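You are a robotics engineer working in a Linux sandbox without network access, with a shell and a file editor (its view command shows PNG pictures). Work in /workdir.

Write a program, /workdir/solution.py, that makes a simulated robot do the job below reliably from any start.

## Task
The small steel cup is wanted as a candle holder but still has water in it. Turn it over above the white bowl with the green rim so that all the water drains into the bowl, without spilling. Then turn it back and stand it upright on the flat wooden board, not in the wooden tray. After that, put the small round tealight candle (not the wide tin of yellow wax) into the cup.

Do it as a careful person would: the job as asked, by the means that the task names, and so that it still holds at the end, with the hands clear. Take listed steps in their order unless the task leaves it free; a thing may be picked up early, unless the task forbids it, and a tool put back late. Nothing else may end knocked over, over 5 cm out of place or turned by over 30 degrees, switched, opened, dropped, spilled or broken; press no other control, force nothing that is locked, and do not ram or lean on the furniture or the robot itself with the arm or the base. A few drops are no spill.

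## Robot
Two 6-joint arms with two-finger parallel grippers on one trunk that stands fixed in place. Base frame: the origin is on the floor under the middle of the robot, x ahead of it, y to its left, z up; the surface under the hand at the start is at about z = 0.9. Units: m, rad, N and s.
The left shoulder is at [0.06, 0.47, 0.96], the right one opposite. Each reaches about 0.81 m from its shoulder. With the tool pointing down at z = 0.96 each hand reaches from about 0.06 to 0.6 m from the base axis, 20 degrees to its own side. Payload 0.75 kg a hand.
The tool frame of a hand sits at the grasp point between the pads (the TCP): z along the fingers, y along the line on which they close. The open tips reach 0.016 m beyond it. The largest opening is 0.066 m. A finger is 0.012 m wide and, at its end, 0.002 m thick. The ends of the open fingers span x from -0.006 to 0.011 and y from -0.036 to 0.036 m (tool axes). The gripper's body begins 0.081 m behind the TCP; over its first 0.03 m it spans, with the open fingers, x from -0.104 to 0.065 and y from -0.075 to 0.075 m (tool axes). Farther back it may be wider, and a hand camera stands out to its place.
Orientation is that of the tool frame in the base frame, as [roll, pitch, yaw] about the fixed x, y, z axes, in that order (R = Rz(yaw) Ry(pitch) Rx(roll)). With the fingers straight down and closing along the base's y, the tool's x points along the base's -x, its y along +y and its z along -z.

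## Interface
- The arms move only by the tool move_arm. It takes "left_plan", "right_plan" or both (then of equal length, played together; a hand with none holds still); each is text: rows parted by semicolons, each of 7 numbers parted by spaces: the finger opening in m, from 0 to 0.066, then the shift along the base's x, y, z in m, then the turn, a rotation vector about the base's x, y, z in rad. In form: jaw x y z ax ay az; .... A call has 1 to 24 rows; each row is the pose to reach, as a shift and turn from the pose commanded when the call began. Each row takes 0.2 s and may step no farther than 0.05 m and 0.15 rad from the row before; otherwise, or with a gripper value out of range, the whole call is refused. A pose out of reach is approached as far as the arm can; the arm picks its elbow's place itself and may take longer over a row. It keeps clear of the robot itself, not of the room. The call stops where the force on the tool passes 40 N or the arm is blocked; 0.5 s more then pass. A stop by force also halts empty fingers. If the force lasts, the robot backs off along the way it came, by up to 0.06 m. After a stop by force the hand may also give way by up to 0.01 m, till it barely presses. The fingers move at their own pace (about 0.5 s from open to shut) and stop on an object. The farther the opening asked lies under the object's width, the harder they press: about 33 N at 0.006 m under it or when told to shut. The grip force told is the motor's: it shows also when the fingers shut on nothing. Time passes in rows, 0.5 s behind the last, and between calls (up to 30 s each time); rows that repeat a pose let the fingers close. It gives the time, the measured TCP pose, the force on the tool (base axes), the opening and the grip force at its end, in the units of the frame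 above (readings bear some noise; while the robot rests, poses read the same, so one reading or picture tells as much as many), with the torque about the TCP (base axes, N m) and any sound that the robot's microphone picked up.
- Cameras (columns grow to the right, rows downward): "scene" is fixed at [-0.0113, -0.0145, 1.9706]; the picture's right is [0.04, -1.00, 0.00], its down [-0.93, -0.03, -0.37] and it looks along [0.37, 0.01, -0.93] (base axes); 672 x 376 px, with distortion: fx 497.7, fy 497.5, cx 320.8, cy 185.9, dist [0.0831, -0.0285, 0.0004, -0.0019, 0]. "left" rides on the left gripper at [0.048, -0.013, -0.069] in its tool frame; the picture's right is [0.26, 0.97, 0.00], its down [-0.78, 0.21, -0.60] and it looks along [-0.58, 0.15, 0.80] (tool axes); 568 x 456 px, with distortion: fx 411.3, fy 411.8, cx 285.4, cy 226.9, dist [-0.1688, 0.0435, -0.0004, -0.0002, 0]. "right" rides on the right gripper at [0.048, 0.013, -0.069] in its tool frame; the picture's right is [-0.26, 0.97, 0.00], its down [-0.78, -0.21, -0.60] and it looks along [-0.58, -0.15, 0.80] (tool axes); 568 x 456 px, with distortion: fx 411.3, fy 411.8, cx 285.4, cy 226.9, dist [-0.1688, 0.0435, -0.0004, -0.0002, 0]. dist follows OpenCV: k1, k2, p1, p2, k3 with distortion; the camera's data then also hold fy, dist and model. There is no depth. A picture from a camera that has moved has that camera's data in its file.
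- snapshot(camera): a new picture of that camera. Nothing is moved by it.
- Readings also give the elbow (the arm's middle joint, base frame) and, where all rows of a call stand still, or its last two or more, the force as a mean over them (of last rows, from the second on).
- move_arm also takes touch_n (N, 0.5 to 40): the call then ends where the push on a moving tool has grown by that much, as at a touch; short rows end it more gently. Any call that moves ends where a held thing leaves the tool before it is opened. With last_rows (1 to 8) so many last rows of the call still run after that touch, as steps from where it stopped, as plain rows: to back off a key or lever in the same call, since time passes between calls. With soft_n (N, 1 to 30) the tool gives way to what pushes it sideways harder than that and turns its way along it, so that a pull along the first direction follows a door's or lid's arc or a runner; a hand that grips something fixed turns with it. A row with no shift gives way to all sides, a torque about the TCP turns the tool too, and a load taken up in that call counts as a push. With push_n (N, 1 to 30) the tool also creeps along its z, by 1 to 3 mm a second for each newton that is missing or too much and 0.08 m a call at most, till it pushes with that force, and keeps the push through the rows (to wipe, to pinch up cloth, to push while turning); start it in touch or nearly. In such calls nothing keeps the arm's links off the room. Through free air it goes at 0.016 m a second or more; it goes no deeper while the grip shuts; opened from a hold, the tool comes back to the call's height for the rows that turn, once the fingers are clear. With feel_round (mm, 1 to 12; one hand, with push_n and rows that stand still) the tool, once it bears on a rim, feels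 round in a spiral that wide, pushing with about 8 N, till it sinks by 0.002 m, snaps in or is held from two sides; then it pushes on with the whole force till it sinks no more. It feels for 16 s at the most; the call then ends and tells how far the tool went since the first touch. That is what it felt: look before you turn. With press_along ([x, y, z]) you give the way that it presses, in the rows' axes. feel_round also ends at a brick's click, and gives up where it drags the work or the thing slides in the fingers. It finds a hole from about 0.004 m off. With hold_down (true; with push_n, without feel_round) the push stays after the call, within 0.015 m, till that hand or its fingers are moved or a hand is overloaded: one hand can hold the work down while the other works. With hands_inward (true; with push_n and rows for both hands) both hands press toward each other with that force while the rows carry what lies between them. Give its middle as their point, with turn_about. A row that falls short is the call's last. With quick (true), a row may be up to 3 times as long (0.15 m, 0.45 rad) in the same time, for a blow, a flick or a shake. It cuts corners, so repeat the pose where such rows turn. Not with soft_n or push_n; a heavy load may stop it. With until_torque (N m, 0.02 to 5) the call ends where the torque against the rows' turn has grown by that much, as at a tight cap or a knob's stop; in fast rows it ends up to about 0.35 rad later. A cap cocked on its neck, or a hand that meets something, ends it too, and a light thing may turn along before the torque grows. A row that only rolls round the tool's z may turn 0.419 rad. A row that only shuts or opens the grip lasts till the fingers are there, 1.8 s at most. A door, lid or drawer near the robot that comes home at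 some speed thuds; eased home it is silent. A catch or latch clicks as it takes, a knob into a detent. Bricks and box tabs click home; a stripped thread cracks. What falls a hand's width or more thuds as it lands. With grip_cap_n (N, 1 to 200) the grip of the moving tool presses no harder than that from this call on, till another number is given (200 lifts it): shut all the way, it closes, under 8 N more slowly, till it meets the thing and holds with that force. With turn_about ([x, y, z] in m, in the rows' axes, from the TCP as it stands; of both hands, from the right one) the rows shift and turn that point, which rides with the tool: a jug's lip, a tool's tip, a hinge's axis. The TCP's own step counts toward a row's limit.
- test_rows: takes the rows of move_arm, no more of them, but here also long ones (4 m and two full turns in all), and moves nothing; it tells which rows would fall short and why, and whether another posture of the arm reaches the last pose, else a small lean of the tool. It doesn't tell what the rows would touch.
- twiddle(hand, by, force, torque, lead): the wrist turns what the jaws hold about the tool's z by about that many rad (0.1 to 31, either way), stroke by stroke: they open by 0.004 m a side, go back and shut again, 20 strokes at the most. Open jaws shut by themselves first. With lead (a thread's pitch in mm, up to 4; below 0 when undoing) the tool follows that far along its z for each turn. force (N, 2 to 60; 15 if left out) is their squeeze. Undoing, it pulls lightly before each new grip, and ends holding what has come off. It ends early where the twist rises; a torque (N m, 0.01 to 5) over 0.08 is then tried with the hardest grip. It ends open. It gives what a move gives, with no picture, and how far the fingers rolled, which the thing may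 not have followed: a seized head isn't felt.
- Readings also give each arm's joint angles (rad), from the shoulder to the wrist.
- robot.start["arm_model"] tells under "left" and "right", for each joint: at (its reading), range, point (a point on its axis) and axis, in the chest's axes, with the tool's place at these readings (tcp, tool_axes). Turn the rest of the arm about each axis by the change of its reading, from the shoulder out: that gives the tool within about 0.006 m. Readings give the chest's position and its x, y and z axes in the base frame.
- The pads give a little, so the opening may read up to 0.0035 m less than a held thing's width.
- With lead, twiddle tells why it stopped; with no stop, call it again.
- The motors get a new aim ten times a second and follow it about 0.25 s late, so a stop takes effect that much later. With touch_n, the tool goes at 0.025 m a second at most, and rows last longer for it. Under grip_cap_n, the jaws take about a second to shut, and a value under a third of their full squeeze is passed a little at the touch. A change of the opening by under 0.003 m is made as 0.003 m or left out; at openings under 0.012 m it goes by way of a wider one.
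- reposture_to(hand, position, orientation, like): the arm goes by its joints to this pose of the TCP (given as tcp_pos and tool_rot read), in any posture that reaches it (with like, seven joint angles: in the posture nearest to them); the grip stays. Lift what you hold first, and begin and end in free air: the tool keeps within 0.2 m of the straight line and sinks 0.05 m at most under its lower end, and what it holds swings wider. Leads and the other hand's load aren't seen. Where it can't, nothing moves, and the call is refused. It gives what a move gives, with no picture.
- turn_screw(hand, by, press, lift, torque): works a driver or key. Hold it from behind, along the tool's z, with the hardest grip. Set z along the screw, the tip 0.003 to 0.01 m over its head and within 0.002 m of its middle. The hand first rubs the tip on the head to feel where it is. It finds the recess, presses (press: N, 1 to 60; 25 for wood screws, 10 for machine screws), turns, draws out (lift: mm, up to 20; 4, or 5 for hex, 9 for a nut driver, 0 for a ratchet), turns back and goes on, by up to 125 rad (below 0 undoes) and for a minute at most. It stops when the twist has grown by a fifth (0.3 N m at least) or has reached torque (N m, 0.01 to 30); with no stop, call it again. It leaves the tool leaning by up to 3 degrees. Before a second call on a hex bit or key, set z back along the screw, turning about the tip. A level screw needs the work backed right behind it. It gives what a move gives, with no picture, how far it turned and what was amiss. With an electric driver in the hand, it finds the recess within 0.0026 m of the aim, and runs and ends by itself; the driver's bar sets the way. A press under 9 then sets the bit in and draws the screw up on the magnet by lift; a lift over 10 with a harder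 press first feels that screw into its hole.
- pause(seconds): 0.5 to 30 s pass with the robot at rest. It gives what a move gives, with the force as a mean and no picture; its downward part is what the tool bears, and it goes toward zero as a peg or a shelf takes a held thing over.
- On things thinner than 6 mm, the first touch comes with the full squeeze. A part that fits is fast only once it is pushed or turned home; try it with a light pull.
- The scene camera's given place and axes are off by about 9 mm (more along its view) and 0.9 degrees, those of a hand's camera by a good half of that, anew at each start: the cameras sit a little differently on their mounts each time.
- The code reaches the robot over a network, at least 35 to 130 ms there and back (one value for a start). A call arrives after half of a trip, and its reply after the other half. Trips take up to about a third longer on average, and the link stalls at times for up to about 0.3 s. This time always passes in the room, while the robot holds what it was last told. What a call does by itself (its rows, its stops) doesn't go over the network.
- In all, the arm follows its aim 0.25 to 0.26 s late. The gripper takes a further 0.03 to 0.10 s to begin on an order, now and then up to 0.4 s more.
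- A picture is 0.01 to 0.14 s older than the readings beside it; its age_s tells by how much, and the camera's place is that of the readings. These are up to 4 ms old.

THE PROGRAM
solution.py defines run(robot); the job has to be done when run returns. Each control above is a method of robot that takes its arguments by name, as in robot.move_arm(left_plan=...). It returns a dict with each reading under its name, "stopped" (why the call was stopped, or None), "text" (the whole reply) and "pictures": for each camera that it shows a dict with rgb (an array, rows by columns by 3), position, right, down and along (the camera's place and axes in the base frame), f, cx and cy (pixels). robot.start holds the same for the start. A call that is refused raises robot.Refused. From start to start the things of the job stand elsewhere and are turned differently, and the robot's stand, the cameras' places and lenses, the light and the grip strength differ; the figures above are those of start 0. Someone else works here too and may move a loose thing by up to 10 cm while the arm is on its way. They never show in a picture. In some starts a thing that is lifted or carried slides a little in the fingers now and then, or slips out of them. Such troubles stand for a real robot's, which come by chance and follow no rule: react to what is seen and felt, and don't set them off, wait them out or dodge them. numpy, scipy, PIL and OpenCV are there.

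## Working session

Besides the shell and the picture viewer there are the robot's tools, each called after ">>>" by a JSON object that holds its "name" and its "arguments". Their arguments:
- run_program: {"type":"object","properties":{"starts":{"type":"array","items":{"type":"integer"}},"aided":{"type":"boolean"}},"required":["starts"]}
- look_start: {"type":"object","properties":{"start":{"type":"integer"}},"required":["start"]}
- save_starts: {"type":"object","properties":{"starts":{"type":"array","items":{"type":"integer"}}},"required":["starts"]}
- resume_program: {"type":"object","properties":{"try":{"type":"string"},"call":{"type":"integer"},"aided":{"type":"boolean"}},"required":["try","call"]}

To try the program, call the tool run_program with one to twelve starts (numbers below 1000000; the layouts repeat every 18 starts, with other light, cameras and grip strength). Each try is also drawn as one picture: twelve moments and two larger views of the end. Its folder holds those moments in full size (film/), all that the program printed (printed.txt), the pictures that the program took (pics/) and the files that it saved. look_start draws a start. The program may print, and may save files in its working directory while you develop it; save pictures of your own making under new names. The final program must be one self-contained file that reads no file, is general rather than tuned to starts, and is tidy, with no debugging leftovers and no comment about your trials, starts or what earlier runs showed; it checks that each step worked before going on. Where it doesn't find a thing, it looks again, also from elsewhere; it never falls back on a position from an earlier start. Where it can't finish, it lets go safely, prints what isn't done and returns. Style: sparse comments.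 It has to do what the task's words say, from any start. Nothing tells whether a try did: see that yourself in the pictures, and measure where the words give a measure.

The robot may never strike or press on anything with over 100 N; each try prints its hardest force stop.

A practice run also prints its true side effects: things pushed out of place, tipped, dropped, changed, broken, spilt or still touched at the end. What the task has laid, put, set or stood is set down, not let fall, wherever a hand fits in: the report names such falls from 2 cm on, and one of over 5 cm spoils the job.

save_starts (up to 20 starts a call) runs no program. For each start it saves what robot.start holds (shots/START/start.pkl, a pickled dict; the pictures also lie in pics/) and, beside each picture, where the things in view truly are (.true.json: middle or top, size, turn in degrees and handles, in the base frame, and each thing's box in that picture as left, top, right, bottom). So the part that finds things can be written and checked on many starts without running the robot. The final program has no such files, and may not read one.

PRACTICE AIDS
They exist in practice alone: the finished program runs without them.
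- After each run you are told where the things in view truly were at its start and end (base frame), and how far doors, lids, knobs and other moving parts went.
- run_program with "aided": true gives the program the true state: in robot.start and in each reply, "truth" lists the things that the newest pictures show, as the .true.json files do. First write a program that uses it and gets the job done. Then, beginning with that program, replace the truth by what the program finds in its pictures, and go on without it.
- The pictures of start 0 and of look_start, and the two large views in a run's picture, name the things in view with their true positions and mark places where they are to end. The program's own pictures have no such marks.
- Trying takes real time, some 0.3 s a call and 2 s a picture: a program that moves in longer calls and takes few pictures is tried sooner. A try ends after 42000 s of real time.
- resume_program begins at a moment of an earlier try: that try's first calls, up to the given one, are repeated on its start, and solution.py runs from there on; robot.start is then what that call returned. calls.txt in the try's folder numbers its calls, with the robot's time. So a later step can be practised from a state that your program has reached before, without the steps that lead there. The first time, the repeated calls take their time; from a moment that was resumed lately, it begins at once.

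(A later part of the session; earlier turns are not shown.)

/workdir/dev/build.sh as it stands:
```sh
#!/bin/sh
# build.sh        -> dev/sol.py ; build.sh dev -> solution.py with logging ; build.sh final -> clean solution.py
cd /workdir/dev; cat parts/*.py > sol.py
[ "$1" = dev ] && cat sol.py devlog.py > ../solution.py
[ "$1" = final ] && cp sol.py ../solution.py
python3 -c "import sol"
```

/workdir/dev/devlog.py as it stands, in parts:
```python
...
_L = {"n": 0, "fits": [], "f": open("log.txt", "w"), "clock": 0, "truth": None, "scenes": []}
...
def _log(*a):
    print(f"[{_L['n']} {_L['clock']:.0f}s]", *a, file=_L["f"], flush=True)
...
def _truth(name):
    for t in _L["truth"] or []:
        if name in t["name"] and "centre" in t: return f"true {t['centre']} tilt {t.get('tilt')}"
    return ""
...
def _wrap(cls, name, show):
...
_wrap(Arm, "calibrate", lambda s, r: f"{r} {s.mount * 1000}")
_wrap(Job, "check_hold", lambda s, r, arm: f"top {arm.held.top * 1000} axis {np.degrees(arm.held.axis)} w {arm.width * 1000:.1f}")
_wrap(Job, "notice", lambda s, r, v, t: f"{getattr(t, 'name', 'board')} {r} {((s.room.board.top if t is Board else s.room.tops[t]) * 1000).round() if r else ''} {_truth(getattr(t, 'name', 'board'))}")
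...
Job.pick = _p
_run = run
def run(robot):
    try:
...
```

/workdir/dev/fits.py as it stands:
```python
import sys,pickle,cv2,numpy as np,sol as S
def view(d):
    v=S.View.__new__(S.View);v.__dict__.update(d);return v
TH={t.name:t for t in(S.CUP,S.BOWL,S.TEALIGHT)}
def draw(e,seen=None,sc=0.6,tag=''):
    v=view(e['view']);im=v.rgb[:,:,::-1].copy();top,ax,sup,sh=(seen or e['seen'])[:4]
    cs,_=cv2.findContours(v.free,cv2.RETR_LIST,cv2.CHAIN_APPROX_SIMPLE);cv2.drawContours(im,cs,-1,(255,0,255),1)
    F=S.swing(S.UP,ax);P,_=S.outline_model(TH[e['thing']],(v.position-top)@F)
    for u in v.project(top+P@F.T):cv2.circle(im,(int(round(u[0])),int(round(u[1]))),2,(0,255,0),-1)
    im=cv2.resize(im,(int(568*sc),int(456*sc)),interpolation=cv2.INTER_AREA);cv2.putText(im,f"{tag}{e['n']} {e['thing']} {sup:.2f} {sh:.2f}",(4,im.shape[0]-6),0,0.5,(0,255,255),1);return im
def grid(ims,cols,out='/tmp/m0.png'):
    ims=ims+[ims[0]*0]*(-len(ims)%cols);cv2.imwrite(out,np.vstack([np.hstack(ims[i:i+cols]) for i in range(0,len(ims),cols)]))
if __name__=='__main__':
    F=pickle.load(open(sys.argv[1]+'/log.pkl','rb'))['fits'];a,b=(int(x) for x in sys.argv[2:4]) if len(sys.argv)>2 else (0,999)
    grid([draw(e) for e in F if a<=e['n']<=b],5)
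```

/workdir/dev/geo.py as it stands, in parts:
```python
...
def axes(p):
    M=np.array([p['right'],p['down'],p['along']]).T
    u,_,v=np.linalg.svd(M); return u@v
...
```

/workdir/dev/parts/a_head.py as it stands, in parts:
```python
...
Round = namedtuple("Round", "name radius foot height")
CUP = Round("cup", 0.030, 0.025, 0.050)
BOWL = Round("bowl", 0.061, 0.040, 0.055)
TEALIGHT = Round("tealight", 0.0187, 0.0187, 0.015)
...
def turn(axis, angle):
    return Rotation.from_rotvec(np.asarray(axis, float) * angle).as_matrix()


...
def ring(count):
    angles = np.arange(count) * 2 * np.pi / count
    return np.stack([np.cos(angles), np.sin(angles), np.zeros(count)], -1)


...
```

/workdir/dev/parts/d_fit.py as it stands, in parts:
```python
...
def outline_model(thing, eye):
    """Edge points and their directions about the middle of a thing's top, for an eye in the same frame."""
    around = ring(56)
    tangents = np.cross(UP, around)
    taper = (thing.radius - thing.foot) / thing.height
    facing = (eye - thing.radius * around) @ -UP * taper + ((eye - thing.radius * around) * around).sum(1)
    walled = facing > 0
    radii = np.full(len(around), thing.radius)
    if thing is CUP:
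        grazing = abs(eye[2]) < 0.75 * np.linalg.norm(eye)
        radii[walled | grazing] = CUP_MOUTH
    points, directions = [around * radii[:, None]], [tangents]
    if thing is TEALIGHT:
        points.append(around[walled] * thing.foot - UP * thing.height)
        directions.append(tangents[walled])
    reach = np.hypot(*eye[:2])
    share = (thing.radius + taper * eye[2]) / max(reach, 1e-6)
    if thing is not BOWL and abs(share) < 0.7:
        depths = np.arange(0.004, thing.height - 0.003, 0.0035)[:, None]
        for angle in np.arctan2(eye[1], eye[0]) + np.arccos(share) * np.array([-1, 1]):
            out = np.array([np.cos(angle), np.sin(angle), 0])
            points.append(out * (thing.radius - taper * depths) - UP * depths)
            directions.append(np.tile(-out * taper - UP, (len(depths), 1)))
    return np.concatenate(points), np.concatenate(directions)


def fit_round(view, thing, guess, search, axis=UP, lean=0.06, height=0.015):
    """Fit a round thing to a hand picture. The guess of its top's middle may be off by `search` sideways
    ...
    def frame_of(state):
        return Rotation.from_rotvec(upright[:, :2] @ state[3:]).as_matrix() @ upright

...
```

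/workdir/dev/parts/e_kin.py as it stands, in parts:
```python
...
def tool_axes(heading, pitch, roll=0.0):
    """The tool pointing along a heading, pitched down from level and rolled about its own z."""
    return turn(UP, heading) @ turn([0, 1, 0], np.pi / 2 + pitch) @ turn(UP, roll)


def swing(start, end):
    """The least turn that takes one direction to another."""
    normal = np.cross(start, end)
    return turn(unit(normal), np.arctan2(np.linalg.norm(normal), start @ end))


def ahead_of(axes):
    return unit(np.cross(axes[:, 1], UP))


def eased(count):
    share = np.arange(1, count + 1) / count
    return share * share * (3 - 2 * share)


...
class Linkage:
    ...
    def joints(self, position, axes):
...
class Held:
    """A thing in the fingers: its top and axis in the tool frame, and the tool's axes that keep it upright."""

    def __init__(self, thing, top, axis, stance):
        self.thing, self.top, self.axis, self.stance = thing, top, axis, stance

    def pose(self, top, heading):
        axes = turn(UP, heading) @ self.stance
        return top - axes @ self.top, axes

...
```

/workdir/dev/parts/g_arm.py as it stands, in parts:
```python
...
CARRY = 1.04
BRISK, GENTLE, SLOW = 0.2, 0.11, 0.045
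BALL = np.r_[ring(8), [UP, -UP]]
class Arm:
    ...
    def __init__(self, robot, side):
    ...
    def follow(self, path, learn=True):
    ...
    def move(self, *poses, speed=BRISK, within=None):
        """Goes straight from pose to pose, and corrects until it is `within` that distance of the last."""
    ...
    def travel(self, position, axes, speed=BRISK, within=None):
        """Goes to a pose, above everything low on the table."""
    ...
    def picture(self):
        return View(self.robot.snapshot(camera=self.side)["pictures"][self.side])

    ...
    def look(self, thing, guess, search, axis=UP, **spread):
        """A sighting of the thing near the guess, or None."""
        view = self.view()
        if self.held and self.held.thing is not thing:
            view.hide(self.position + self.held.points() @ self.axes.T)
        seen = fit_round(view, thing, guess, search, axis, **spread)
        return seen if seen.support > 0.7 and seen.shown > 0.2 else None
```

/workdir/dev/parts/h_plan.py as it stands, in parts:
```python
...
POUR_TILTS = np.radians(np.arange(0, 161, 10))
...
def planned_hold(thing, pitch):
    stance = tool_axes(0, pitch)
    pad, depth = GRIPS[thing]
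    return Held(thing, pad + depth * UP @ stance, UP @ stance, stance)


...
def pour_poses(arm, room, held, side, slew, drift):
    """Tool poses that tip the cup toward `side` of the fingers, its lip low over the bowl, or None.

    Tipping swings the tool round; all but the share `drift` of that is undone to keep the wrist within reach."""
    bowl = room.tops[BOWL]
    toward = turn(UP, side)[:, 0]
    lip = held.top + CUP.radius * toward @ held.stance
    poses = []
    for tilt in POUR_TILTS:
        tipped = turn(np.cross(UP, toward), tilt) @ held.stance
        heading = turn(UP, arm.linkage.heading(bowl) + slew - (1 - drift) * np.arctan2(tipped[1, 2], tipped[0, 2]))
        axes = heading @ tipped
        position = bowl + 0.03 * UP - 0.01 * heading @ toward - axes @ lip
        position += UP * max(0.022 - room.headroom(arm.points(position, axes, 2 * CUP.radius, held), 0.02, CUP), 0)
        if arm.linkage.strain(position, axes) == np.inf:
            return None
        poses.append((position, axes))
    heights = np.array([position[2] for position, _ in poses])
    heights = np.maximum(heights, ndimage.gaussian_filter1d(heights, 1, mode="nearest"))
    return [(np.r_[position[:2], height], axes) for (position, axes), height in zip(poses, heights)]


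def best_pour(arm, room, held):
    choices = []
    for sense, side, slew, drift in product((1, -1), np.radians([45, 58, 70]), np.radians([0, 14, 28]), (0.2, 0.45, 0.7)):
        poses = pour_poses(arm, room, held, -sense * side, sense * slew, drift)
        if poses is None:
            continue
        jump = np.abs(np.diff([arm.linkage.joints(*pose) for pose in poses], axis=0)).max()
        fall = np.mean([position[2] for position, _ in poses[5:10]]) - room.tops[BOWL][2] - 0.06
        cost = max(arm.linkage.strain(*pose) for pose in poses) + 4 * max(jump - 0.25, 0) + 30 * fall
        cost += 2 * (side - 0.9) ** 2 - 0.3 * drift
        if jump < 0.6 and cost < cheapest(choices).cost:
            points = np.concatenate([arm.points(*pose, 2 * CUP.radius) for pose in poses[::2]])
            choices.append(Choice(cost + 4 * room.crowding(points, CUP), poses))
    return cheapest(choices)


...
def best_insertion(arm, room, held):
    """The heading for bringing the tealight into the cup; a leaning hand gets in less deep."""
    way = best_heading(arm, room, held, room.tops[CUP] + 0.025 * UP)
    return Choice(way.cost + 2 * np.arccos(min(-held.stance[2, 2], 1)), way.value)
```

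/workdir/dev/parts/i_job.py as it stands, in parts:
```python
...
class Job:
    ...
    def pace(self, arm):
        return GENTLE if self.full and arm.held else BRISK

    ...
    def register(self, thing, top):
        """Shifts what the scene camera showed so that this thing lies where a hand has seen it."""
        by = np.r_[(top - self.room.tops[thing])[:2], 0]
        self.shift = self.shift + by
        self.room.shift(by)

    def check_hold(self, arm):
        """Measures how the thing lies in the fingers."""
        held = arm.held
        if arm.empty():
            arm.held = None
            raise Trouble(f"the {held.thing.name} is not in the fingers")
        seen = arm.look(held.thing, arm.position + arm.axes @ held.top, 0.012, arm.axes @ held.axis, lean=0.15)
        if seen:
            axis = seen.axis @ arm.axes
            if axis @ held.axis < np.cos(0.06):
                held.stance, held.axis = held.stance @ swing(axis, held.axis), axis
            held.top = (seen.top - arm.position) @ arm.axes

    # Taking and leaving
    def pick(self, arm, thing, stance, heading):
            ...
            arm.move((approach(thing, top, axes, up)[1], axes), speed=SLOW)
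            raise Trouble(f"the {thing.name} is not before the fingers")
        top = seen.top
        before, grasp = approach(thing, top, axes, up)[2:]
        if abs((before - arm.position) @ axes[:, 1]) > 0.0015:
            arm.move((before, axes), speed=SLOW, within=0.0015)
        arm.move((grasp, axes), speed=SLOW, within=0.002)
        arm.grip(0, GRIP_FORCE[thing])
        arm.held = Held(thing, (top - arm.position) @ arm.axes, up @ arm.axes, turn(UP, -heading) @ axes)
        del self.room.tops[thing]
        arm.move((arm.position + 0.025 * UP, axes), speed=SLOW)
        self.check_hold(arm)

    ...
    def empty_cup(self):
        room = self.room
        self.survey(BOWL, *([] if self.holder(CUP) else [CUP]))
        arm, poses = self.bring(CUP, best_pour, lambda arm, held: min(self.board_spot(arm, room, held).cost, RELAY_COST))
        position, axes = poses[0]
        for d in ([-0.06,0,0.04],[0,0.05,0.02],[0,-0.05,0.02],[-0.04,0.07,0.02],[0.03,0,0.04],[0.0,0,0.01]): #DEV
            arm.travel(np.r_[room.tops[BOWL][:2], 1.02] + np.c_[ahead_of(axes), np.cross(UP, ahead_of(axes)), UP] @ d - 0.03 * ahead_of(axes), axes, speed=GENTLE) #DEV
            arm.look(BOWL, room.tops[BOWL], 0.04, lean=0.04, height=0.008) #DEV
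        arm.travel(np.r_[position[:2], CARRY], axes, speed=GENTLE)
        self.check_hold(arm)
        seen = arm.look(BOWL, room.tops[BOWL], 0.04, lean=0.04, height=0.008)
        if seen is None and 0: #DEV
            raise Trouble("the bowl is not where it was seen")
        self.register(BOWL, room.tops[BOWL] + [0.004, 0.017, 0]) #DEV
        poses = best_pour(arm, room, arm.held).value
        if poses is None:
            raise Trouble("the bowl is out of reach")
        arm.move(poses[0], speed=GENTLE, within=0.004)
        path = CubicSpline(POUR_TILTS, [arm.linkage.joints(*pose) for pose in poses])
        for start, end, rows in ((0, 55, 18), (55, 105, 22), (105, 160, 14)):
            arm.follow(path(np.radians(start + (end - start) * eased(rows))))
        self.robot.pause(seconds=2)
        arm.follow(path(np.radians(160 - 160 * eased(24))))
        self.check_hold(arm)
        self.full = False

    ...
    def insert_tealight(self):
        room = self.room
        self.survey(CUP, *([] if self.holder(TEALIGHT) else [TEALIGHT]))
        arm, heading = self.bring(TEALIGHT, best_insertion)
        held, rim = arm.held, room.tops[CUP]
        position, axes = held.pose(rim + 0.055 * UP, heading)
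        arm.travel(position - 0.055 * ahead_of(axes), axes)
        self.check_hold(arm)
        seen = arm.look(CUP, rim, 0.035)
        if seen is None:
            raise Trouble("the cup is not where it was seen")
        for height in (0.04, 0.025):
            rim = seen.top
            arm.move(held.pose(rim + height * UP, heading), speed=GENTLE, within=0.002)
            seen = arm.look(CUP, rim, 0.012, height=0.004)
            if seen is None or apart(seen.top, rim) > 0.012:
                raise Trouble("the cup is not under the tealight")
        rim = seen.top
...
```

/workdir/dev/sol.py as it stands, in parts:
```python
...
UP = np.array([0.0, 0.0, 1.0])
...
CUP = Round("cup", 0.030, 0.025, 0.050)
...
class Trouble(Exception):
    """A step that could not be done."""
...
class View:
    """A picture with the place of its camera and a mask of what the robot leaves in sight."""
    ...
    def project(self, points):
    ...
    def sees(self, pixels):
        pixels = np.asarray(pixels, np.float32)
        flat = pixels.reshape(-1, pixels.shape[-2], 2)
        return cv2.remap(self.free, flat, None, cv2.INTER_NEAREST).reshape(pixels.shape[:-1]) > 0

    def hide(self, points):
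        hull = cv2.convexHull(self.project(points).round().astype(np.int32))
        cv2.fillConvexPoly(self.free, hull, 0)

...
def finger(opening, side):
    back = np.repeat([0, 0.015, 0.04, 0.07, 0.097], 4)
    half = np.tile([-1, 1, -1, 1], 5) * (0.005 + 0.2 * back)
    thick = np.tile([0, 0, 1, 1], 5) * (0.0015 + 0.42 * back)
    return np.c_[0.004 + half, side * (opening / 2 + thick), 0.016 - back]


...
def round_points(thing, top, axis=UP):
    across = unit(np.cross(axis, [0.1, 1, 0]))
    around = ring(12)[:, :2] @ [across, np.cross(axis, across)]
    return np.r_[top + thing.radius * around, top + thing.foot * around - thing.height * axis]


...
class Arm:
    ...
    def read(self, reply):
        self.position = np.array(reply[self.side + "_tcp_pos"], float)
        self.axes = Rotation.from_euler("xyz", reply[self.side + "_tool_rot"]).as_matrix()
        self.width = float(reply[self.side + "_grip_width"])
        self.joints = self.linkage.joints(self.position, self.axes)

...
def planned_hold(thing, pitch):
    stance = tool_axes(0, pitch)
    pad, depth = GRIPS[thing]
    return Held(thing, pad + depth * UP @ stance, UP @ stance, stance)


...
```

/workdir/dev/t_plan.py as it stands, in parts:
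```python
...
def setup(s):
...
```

View /tmp/m0.png

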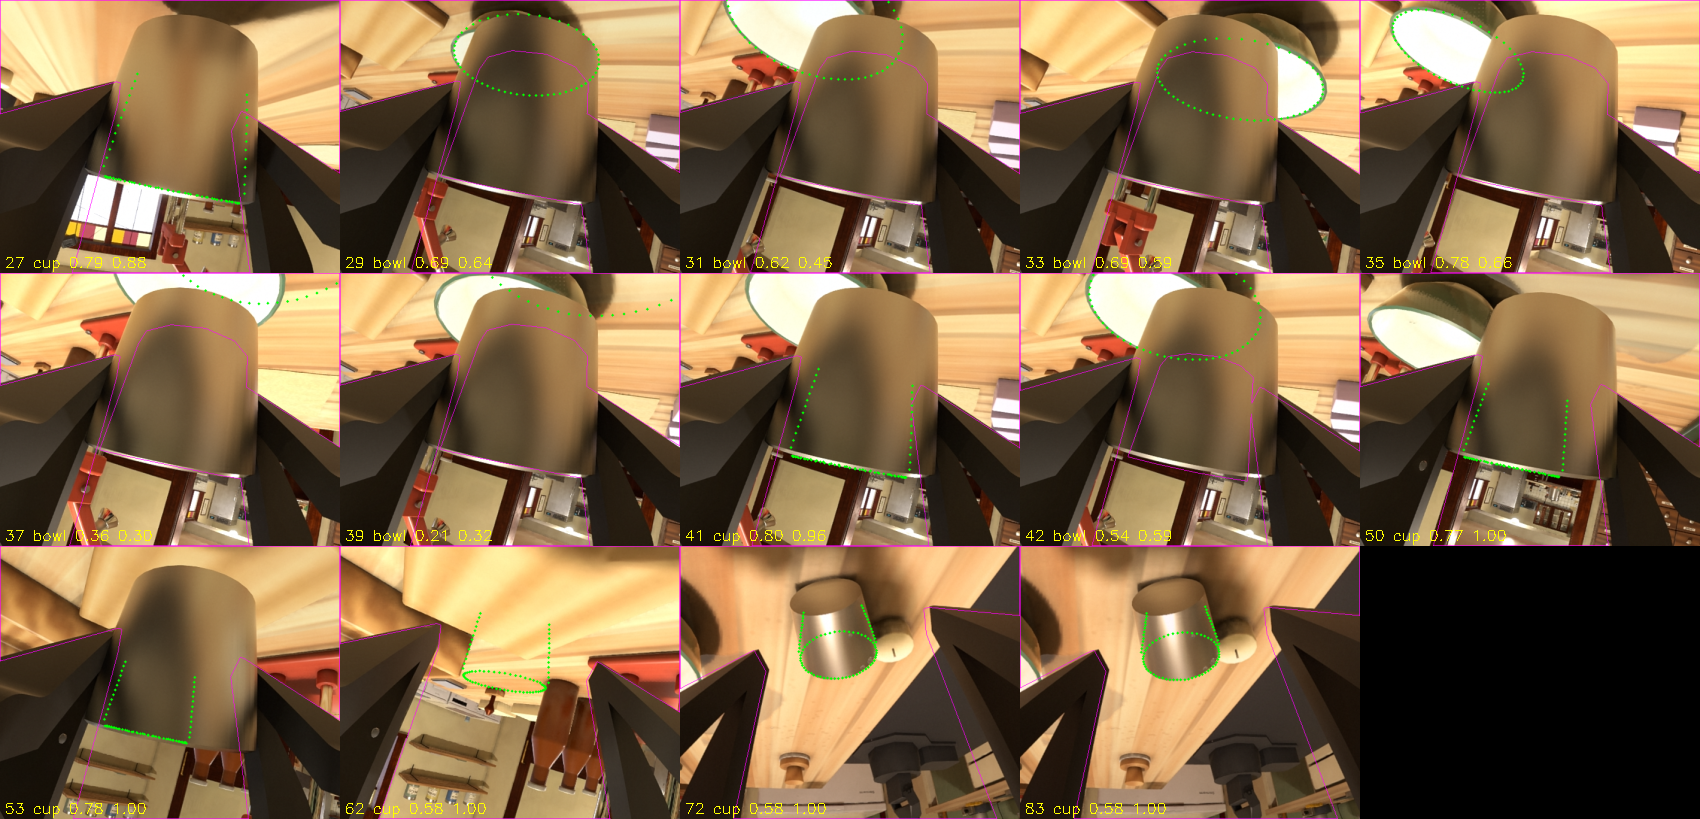

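View /workdir/runs/007_start3/film.png

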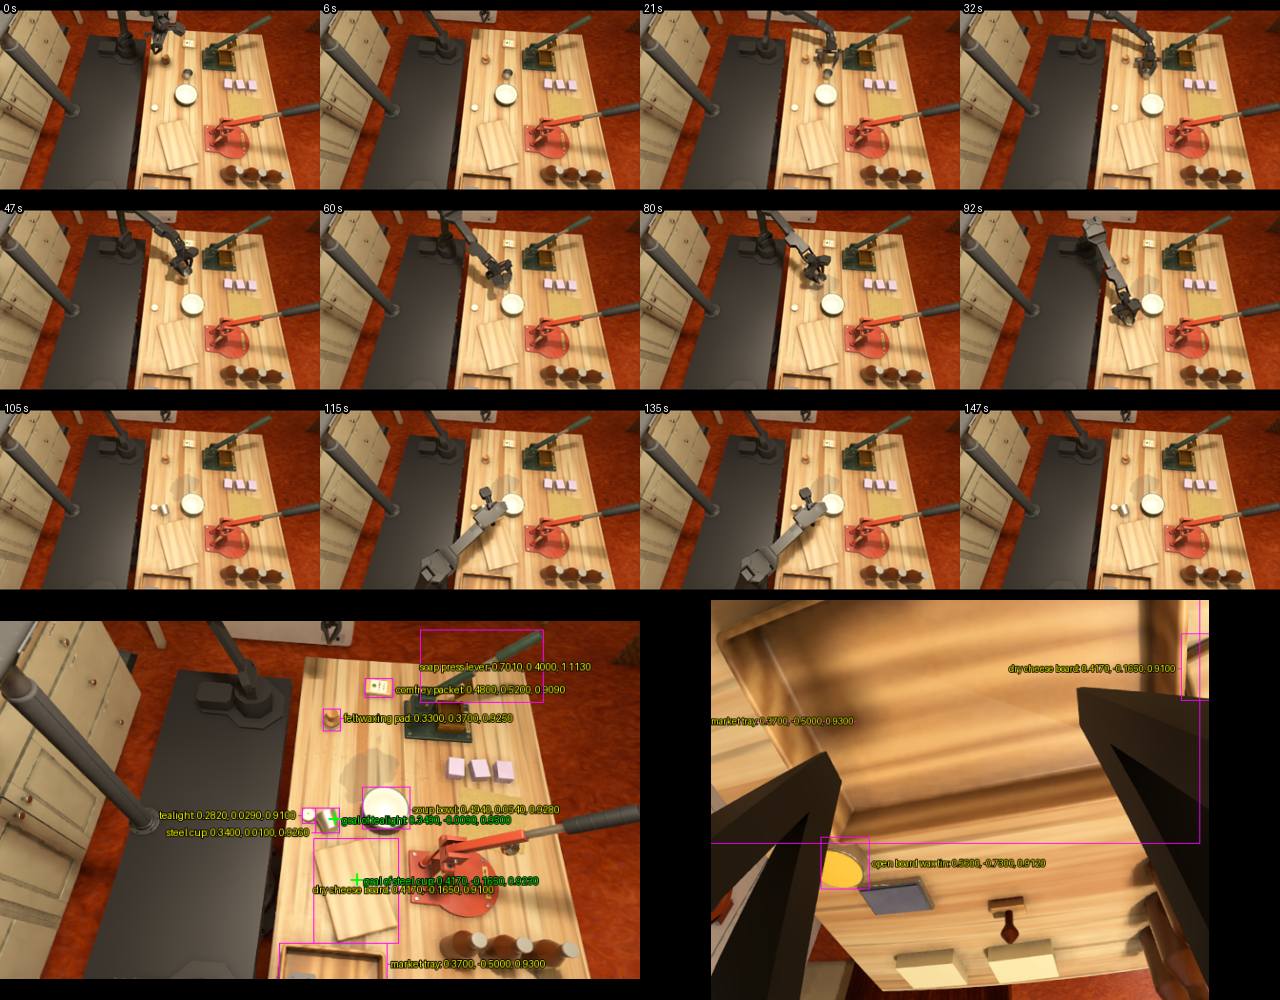

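```bash
cd /workdir/dev; python3 - <<'E'
from fits import *
F=pickle.load(open('../runs/007_start3/log.pkl','rb'))['fits'];print([e['n'] for e in F])
ims=[]
for n in (F[2]['n'],F[4]['n'] if F[4]['n']<25 else F[3]['n'],27,41,50,72):
    e=[e for e in F if e['n']==n][0];ims.append(e['view']['rgb'][::-1,::-1,::-1].copy())
grid(ims,3)
E
```

```text
[10, 12, 15, 18, 27, 29, 31, 33, 35, 37, 39, 41, 42, 50, 53, 62, 72, 83]
```

View /tmp/m0.png

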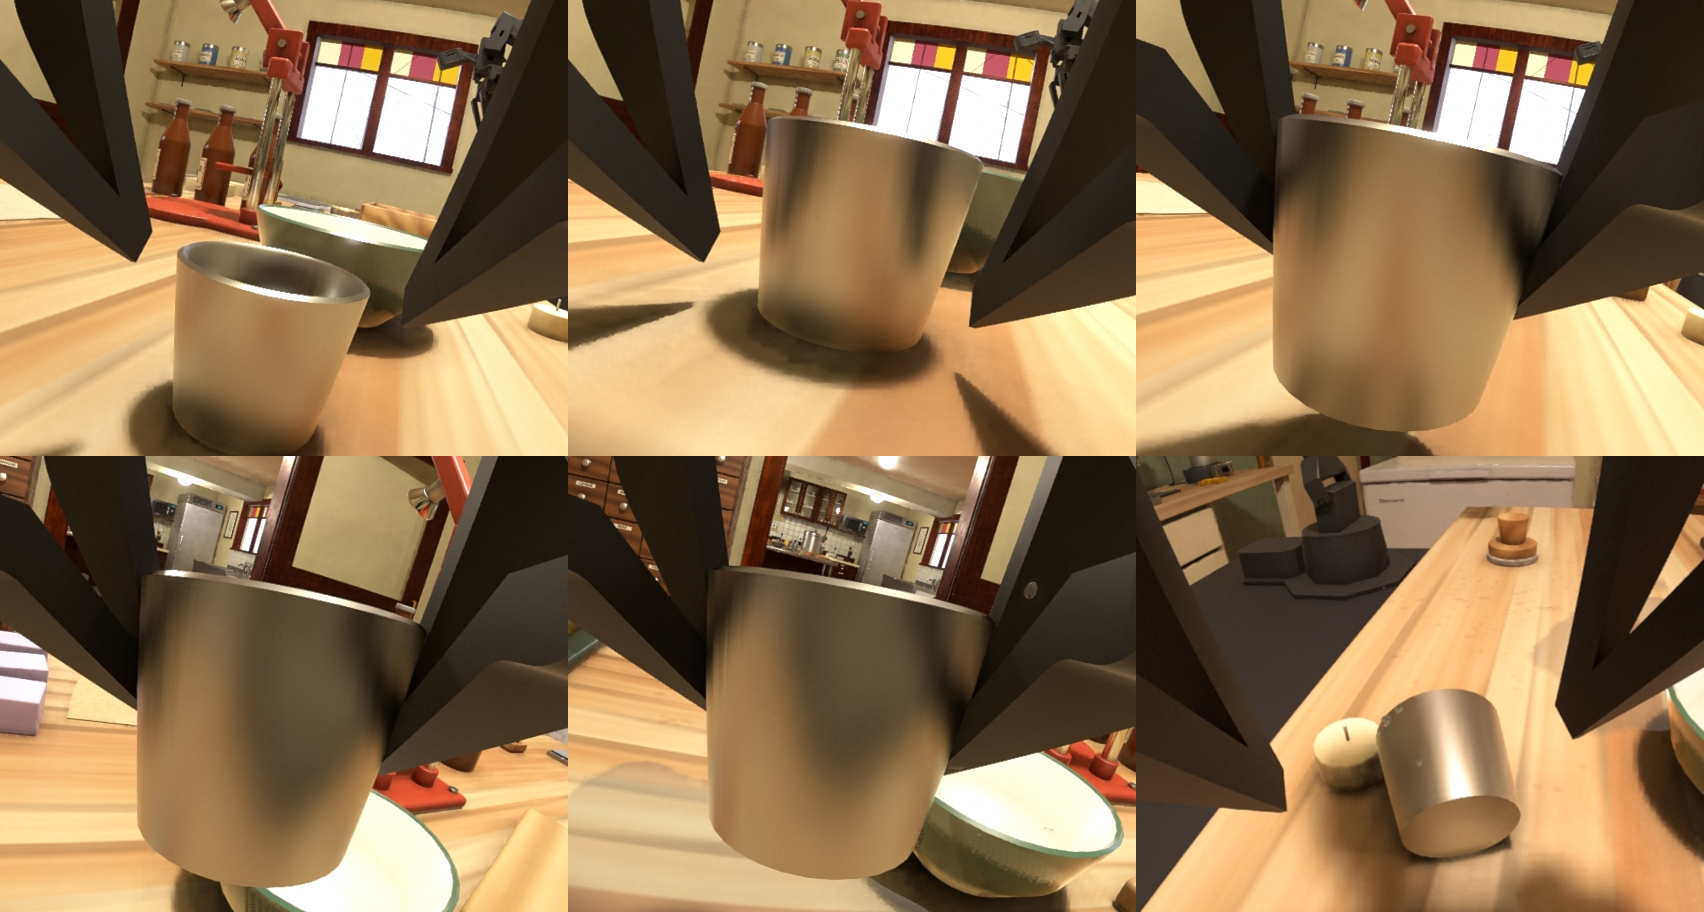

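```bash
cd /workdir/dev; python3 - <<'E'
d=open('parts/d_fit.py').read()
d=d.replace('''    points, directions = [around * radii[:, None]], [tangents]
    if thing is TEALIGHT:
''','''    open_to_view = walled | (eye[2] > 0.12 * np.linalg.norm(eye))
    points, directions = [(around * radii[:, None])[open_to_view]], [tangents[open_to_view]]
    if thing is not BOWL:
''').replace("thing.height - 0.003, 0.0035)","thing.height - 0.002, 0.003)")
open('parts/d_fit.py','w').write(d)
a=open('parts/a_head.py').read()
a=a.replace('Round("cup", 0.030, 0.025, 0.050)','Round("cup", 0.0297, 0.0237, 0.050)')
open('parts/a_head.py','w').write(a)
E
./build.sh; cat > /tmp/t.py <<'E'
import sys;sys.path.insert(0,'/workdir/dev')
from fits import *
import json
np.set_printoptions(precision=1,suppress=True,linewidth=200)
F=pickle.load(open('../runs/007_start3/log.pkl','rb'))['fits'];ims=[]
v0=view(F[4]['view']);loc=(F[4]['guess']-v0.position)@v0.axes;ax=F[4]['axis']@v0.axes
for e in F:
    if e['thing']!='cup':continue
    v=view(e['view']);g,a=e['guess'],e['axis']
    if 27<=e['n']<=53:g=v.position+v.axes@loc;a=v.axes@ax
    s=S.fit_round(v,S.CUP,g,e['search'],a,**e['kw']);print(e['n'],s.top*1000,(s.top-g)*1000,np.degrees(s.axis-a),round(s.support,2));ims.append(draw(e,s))
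grid(ims,6)
E
python3 /tmp/t.py
```

```text
10 [454.  264.3 932.5] [ -2.   24.3 -17.5] [-0.7 -2.8 -0.1] 0.9
12 [451.1 259.5 934.6] [-3.4 -2.7  3.3] [-2.2 -2.8 -0.2] 0.84
15 [452.2 259.8 935.2] [0.7 3.7 1.1] [-1.5 -0.8 -0.1] 0.88
18 [450.5 256.3 936.6] [-2.4 -0.8  2.4] [-0.6  0.6  0. ] 0.86
27 [449.2 254.4 962.5] [ 1.  -0.3 -0.4] [-0.6 -1.4 -0.1] 0.91
41 [ 440.2  140.3 1056.3] [ 0.9  0.6 -0.4] [ 0.5 -1.3 -0.2] 0.93
50 [ 414.8  165.4 1030.9] [0.1 1.2 2. ] [ 0.  -0.1 -0. ] 0.93
53 [ 365.1  -86.  1040.3] [0.2 0.6 1.7] [-1.7  0.   0.1] 0.85
62 [ 429.8 -173.5  980.6] [ 26.7 -32.6  10.5] [ 2.3 -1.6 -0.1] 0.48
72 [342.2   6.1 966.3] [10.2 12.1 16.3] [ 5.2 -4.1 -0.4] 0.6
83 [342.9   5.5 967. ] [10.9 11.5 17. ] [ 5.5 -3.8 -0.4] 0.6
```

View /tmp/m0.png

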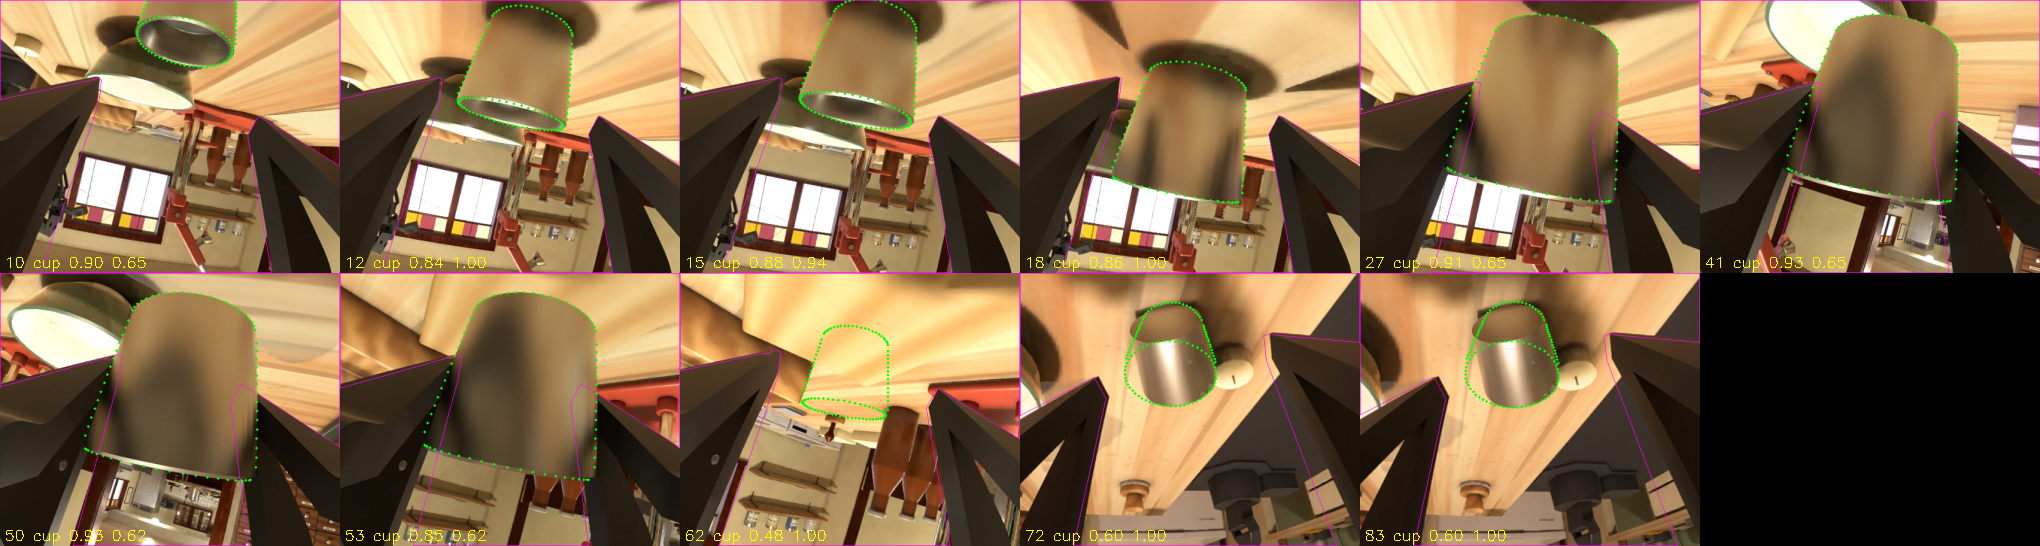

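```bash
cd /workdir/dev; python3 - <<'E'
a=open('parts/a_head.py').read()
a=a.replace("return Rotation.from_rotvec(np.asarray(axis, float) * angle).as_matrix()","return cv2.Rodrigues(np.asarray(axis, float) * angle)[0]")
open('parts/a_head.py','w').write(a)
d=open('parts/d_fit.py').read()
d=d.replace("Rotation.from_rotvec(upright[:, :2] @ state[3:]).as_matrix() @ upright","turn(upright[:, :2] @ state[3:], 1) @ upright")
open('parts/d_fit.py','w').write(d)
E
./build.sh; cat > /tmp/t.py <<'E'
import sys;sys.path.insert(0,'/workdir/dev')
from fits import *
from t_plan import setup
np.set_printoptions(precision=1,suppress=True,linewidth=200)
F=pickle.load(open('../runs/007_start3/log.pkl','rb'))['fits'];ims=[]
v0=view(F[4]['view']);loc=(F[4]['guess']-v0.position)@v0.axes;ax=F[4]['axis']@v0.axes
for e in F:
    if e['thing']!='bowl' and e['n']!=50:continue
    v=view(e['view']);v.hide(S.round_points(S.Round('',0.032,0.026,0.052),v.position+v.axes@loc,v.axes@ax));e['thing']='bowl'
    g=np.array([0.485,0.04,0.955]);s=S.fit_round(v,S.BOWL,g,0.04,lean=0.06,height=0.012);print(e['n'],s.top*1000,np.degrees(s.axis[:2]),round(s.support,2),round(s.shown,2));ims.append(draw(e,s))
grid(ims,4)
arms,r=setup(0);d=arms[0].robot.start
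for a in arms:
  for p in(45,55,68):
    h=S.planned_hold(S.CUP,np.radians(p));out=[]
    for fw,lat,z in [(f,l,z) for z in(0.08,) for f in(0.02,0.06,0.1) for l in(-0.1,-0.07,0.07,0.1)]+[(0.025,0.03,0.06),(0.025,-0.03,0.06)]:
        v=S.View(d['pictures'][a.side]);v.position=h.stance@((v.position-a.position)@a.axes);v.axes=h.stance@a.axes.T@v.axes
        for sd in(-1,1):v.hide(S.finger(0.051,sd)@h.stance.T)
        v.hide(h.points()@h.stance.T);out.append('%.2f'%v.sees(v.project(np.array([fw,lat,-z])+0.061*S.ring(56))).mean())
    print(a.side,p,' '.join(out[:4]),'|',' '.join(out[4:8]),'|',' '.join(out[8:12]),'|',out[12:])
E
python3 /tmp/t.py
```

```text
29 [477.9  73.  956.1] [-0.3  0.6] 0.23 0.09
31 [491.2  60.  946.4] [-2.  -4.5] 0.62 0.27
33 [494.2  48.9 964. ] [-3.3 -0.8] 0.9 0.34
35 [479.7  71.3 947.5] [-3.7 -5.6] 0.95 0.54
37 [502.4  58.6 951.1] [-0.4  0. ] 0.56 0.21
39 [489.7  54.  949.1] [-0.3 -2.4] 0.71 0.27
42 [486.5  63.1 949. ] [-2.2 -2.7] 0.75 0.29
50 [487.3  45.7 948.3] [-4.  -2.5] 0.95 0.5
left 45 0.23 0.20 0.18 0.36 | 0.39 0.27 0.29 0.38 | 0.48 0.38 0.48 0.45 | ['0.23', '0.27']
left 55 0.29 0.27 0.21 0.32 | 0.45 0.23 0.39 0.36 | 0.27 0.50 0.39 0.46 | ['0.27', '0.25']
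left 68 0.34 0.16 0.18 0.27 | 0.14 0.11 0.41 0.27 | 0.18 0.30 0.25 0.34 | ['0.39', '0.23']
right 45 0.39 0.18 0.20 0.23 | 0.39 0.30 0.25 0.39 | 0.50 0.50 0.36 0.43 | ['0.27', '0.23']
right 55 0.34 0.21 0.23 0.30 | 0.38 0.46 0.23 0.43 | 0.50 0.39 0.43 0.29 | ['0.25', '0.32']
right 68 0.30 0.21 0.14 0.36 | 0.32 0.43 0.11 0.18 | 0.34 0.27 0.27 0.18 | ['0.25', '0.39']
```

View /tmp/m0.png

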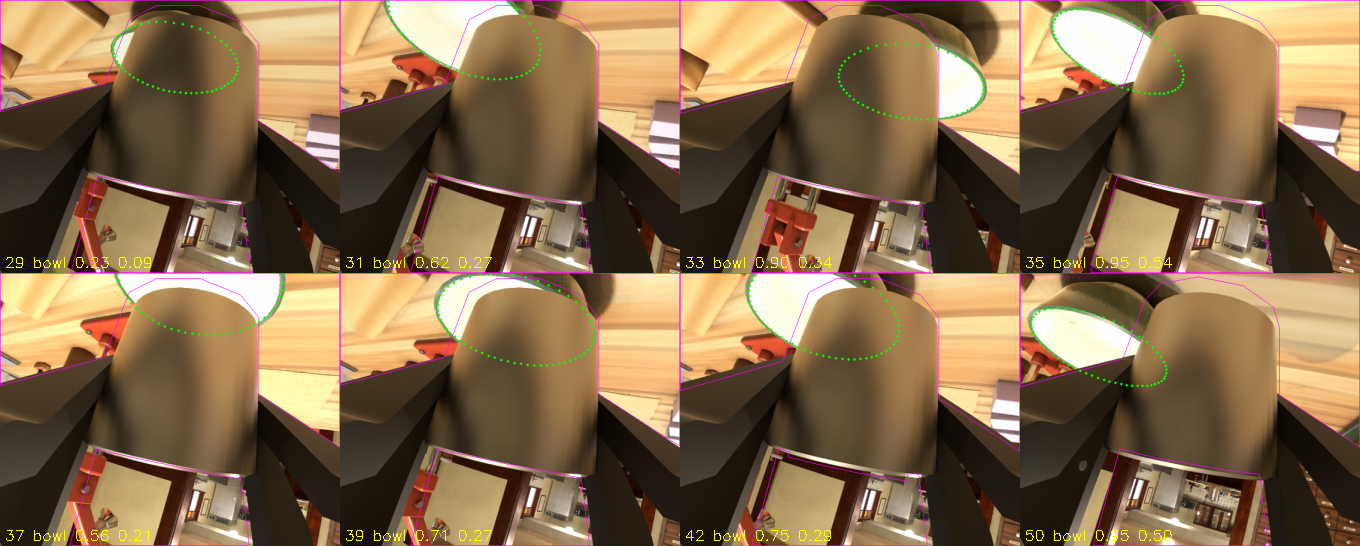

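```bash
cd /workdir/dev; python3 - <<'E'
d=open('parts/d_fit.py').read()
d=d.replace("    around = ring(56)\n","    around = ring(112 if thing is BOWL else 56)\n")
open('parts/d_fit.py','w').write(d)
g=open('parts/g_arm.py').read()
g=g.replace("""            view.hide(self.position + self.held.points() @ self.axes.T)
""","""            view.hide(self.position + (self.held.points()[:, None] + 0.0015 * BALL).reshape(-1, 3) @ self.axes.T)
""").replace("seen.shown > 0.2","seen.shown > 0.14")
open('parts/g_arm.py','w').write(g)
k=open('parts/e_kin.py').read()
k=k.replace('''    def __init__(self, thing, top, axis, stance):
        self.thing, self.top, self.axis, self.stance = thing, top, axis, stance
''','''    def __init__(self, thing, top, axis):
        self.thing, self.top, self.axis = thing, top, axis
        self.pitch = np.arctan2(-axis[2], -axis[0])
        self.stance = tool_axes(0, self.pitch)
''')
open('parts/e_kin.py','w').write(k)
p=open('parts/h_plan.py').read()
p=p.replace("Held(thing, pad + depth * UP @ stance, UP @ stance, stance)","Held(thing, pad + depth * UP @ stance, UP @ stance)")
p=p.replace("2 * np.arccos(min(-held.stance[2, 2], 1))","2 * abs(held.pitch - np.pi / 2)")
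p=p.replace('''    return [(np.r_[position[:2], height], axes) for (position, axes), height in zip(poses, heights)]
''','''    upright = poses[0][1]
    aside = np.r_[bowl[:2], CARRY] - 0.075 * ahead_of(upright) - 0.085 * np.sign(side) * upright[:, 1]
    return [(aside, upright)] + [(np.r_[position[:2], height], axes) for (position, axes), height in zip(poses, heights)]
''').replace('''its lip low over the bowl, or None.

    Tipping''','''its lip low over the bowl, or None.

    The first is for looking at the bowl. Tipping''')
p=p.replace("for pose in poses], axis=0)).max()","for pose in poses[1:]], axis=0)).max()").replace("poses[5:10]","poses[6:11]")
open('parts/h_plan.py','w').write(p)
j=open('parts/i_job.py').read()
a=j.index("        position, axes = poses[0]\n");b=j.index("        self.robot.pause(seconds=2)")
j=j[:a]+'''        arm.travel(*poses[0], speed=GENTLE)
        self.check_hold(arm)
        for search in (0.04, 0.025):
            seen = arm.look(BOWL, room.tops[BOWL], search, height=0.012)
            if seen is None:
                raise Trouble("the bowl is not where it was seen")
            self.register(BOWL, arm.position + swing(seen.axis, UP) @ (seen.top - arm.position))
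            poses = best_pour(arm, room, arm.held).value
            if poses is None:
                raise Trouble("the bowl is out of reach")
            arm.move(poses[1], speed=GENTLE, within=0.005)
        path = CubicSpline(POUR_TILTS, [arm.linkage.joints(*pose) for pose in poses[1:]])
        for start, end, rows in ((0, 55, 18), (55, 105, 22), (105, 160, 14)):
            arm.follow(path(np.radians(start + (end - start) * eased(rows))))
            _dev(self, arm, end) #DEV
'''+j[b:]
j=j.replace('''        if seen:
            axis = seen.axis @ arm.axes
            if axis @ held.axis < np.cos(0.06):
                held.stance, held.axis = held.stance @ swing(axis, held.axis), axis
            held.top = (seen.top - arm.position) @ arm.axes
''','''        if seen and abs((seen.top - arm.position) @ arm.axes[:, 1]) < 0.006:
            axis = seen.axis @ arm.axes
            turned = axis @ held.axis < np.cos(0.07)
            arm.held = Held(held.thing, (seen.top - arm.position) @ arm.axes, axis if turned else held.axis)
''')
j=j.replace("Held(thing, (top - arm.position) @ arm.axes, up @ arm.axes, turn(UP, -heading) @ axes)","Held(thing, (top - arm.position) @ arm.axes, up @ arm.axes)")
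j=j.replace('''        held = arm.held
        arm.travel(*held.pose(np.r_[top[:2], CARRY + 0.015], heading), speed=self.pace(arm))
        self.check_hold(arm)
''','''        arm.travel(*arm.held.pose(np.r_[top[:2], CARRY + 0.015], heading), speed=self.pace(arm))
        self.check_hold(arm)
        held = arm.held
''')
j=j.replace('''        held, rim = arm.held, room.tops[CUP]
        position, axes = held.pose(''','''        rim = room.tops[CUP]
        position, axes = arm.held.pose(''').replace('''        seen = arm.look(CUP, rim, 0.035)
''','''        held = arm.held
        seen = arm.look(CUP, rim, 0.035)
''')
open('parts/i_job.py','w').write(j)
d=open('devlog.py').read()
d=d.replace("_run = run\n",'''def _dev(job, arm, tilt):
    if not _L["truth"]: return
    arm.picture(); h = arm.held; ax = arm.axes @ h.axis
    _log("POUR", tilt, "read centre", (arm.position + arm.axes @ h.top - 0.025 * ax) * 1000, f"tilt {np.degrees(np.arccos(ax[2])):.0f}", _truth("cup"), "bowl", job.room.tops[BOWL] * 1000, _truth("bowl"), "q", arm.joints * 57.3)
_run = run
''')
d=d.replace('''_wrap(Job, "check_hold", lambda s, r, arm: f"top {arm.held.top * 1000} axis {np.degrees(arm.held.axis)} w''','''_wrap(Job, "check_hold", lambda s, r, arm: f"top {arm.held.top * 1000} pitch {np.degrees(arm.held.pitch):.0f} w''')
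open('devlog.py','w').write(d)
E
./build.sh dev
```

```text
(no output)
```

>>> {"name": "run_program", "arguments": {"starts": [3,11], "aided": true}}

```text
start 3: the program crashed; ended at 154 s after 94 calls; force stops 0; side effects: spilled 8 ml or g; something was spilt; picture: runs/008_start3/film.png
truly, at the start (base frame, m): steel cup middle [0.467, 0.26, 0.925], turned -101.0 degrees; soup bowl middle [0.458, 0.113, 0.928], turned 156.0 degrees; dry cheese board middle [0.417, -0.165, 0.91], turned -71.0 degrees; tealight middle [0.285, 0.027, 0.91], turned 68.0 degrees; market tray middle [0.37, -0.5, 0.93], turned 90.0 degrees; felt waxing pad middle [0.33, 0.37, 0.925], turned 97.0 degrees; open board wax tin middle [0.56, -0.73, 0.912], turned -90.0 degrees; cider bottle middle [0.66, -0.29, 0.988], turned 92.0 degrees
truly, at the end (base frame, m): steel cup middle [0.423, -0.137, 0.945], turned -79.0 degrees; soup bowl middle [0.458, 0.113, 0.928], turned 156.0 degrees; dry cheese board middle [0.417, -0.165, 0.91], turned -71.0 degrees; tealight middle [0.336, -0.374, 0.916], turned 30.0 degrees; market tray middle [0.37, -0.5, 0.93], turned 90.0 degrees; felt waxing pad middle [0.33, 0.37, 0.925], turned 97.0 degrees; comfrey packet middle [0.48, 0.52, 0.909], turned 86.0 degrees; cider bottle middle [0.66, -0.29, 0.988], turned 92.0 degrees; soap press lever middle [0.701, 0.4, 1.113], turned to -0.0 degrees (shut 0.0, open 53.0); batch stamp middle [0.7, -0.52, 0.934], turned 90.0 degrees
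truly, parts that move: soap press lever turns from 0 (shut) to 53 (open) degrees: -0 at the start, -0 to -0 on the way, -0 at the end; bottle capper lever turns from 0 (shut) to 53 (open) degrees: -0 at the start, -0 to -0 on the way, -0 at the end
the bowl is not where it was seen
the bowl is not where it was seen
the cup is not under the tealight
Traceback (most recent call last):
  File "solution.py", line 1145, in run
    step()
    ~~~~^^
  File "solution.py", line 1116, in insert_tealight
    raise Trouble("the cup is not under the tealight")
<run_path>.Trouble: the cup is not under the tealight

During handling of the above exception, another exception occurred:

Traceback (most recent call last):
  File "solution.py", line 1215, in run
    _run(_Proxy(robot))
    ~~~~^^^^^^^^^^^^^^^
  File "solution.py", line 1149, in run
    job.recover()
    ~~~~~~~~~~~^^
  File "solution.py", line 1135, in recover
    arm.park(self.pace(arm))
    ~~~~~~~~^^^^^^^^^^^^^^^^
  File "solution.py", line 708, in park
    self.travel(*home, speed=speed)
    ~~~~~~~~~~~^^^^^^^^^^^^^^^^^^^^
  File "solution.py", line 685, in travel
    self.move(*poses, speed=speed, within=within)
    ~~~~~~~~~^^^^^^^^^^^^^^^^^^^^^^^^^^^^^^^^^^^^
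  File "solution.py", line 1186, in new
    r = old(self, *a, **k)
  File "solution.py", line 668, in move
    self.follow(path)
    ~~~~~~~~~~~^^^^^^
  File "solution.py", line 648, in follow
    self.send(aims)
    ~~~~~~~~~^^^^^^
  File "solution.py", line 635, in send
    raise Trouble(f"the {self.side} arm stopped: {reply['stopped']}")
<run_path>.Trouble: the right arm stopped: stopped in row 11 (right hand): the held thing left the tool; the commanded pose is now the measured one

start 11: the program ran to its end; ended at 137 s after 89 calls; force stops 0; side effects: tealight is still touched; something was spilt; picture: runs/008_start11/film.png
truly, at the start (base frame, m): steel cup middle [0.362, 0.153, 0.925], turned 11.0 degrees; soup bowl middle [0.491, 0.176, 0.928], turned 4.0 degrees; dry cheese board middle [0.348, -0.115, 0.91], turned 87.0 degrees; tealight middle [0.312, 0.052, 0.91], turned 174.0 degrees; market tray middle [0.4, -0.449, 0.93], turned 90.0 degrees; felt waxing pad middle [0.36, 0.421, 0.925], turned 97.0 degrees; open board wax tin middle [0.59, -0.679, 0.912], turned -90.0 degrees; cider bottle middle [0.66, -0.29, 0.988], turned 92.0 degrees
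truly, at the end (base frame, m): steel cup middle [0.34, -0.118, 0.945], turned -39.0 degrees; soup bowl middle [0.491, 0.176, 0.928], turned 4.0 degrees; dry cheese board middle [0.348, -0.115, 0.91], turned 87.0 degrees; tealight middle [0.301, -0.467, 1.139], turned 101.0 degrees; market tray middle [0.4, -0.449, 0.93], turned 90.0 degrees; felt waxing pad middle [0.36, 0.421, 0.925], turned 97.0 degrees; comfrey packet middle [0.48, 0.52, 0.909], turned 86.0 degrees; open board wax tin middle [0.59, -0.679, 0.912], turned -90.0 degrees; cider bottle middle [0.66, -0.29, 0.988], turned 92.0 degrees
truly, parts that move: soap press lever turns from 0 (shut) to 53 (open) degrees: -0 at the start, -0 to -0 on the way, -0 at the end; bottle capper lever turns from 0 (shut) to 53 (open) degrees: -0 at the start, -0 to -0 on the way, -0 at the end
the cup is not where it was seen
the cup is not where it was seen
the cup is not where it was seen
not done insert_tealight
```

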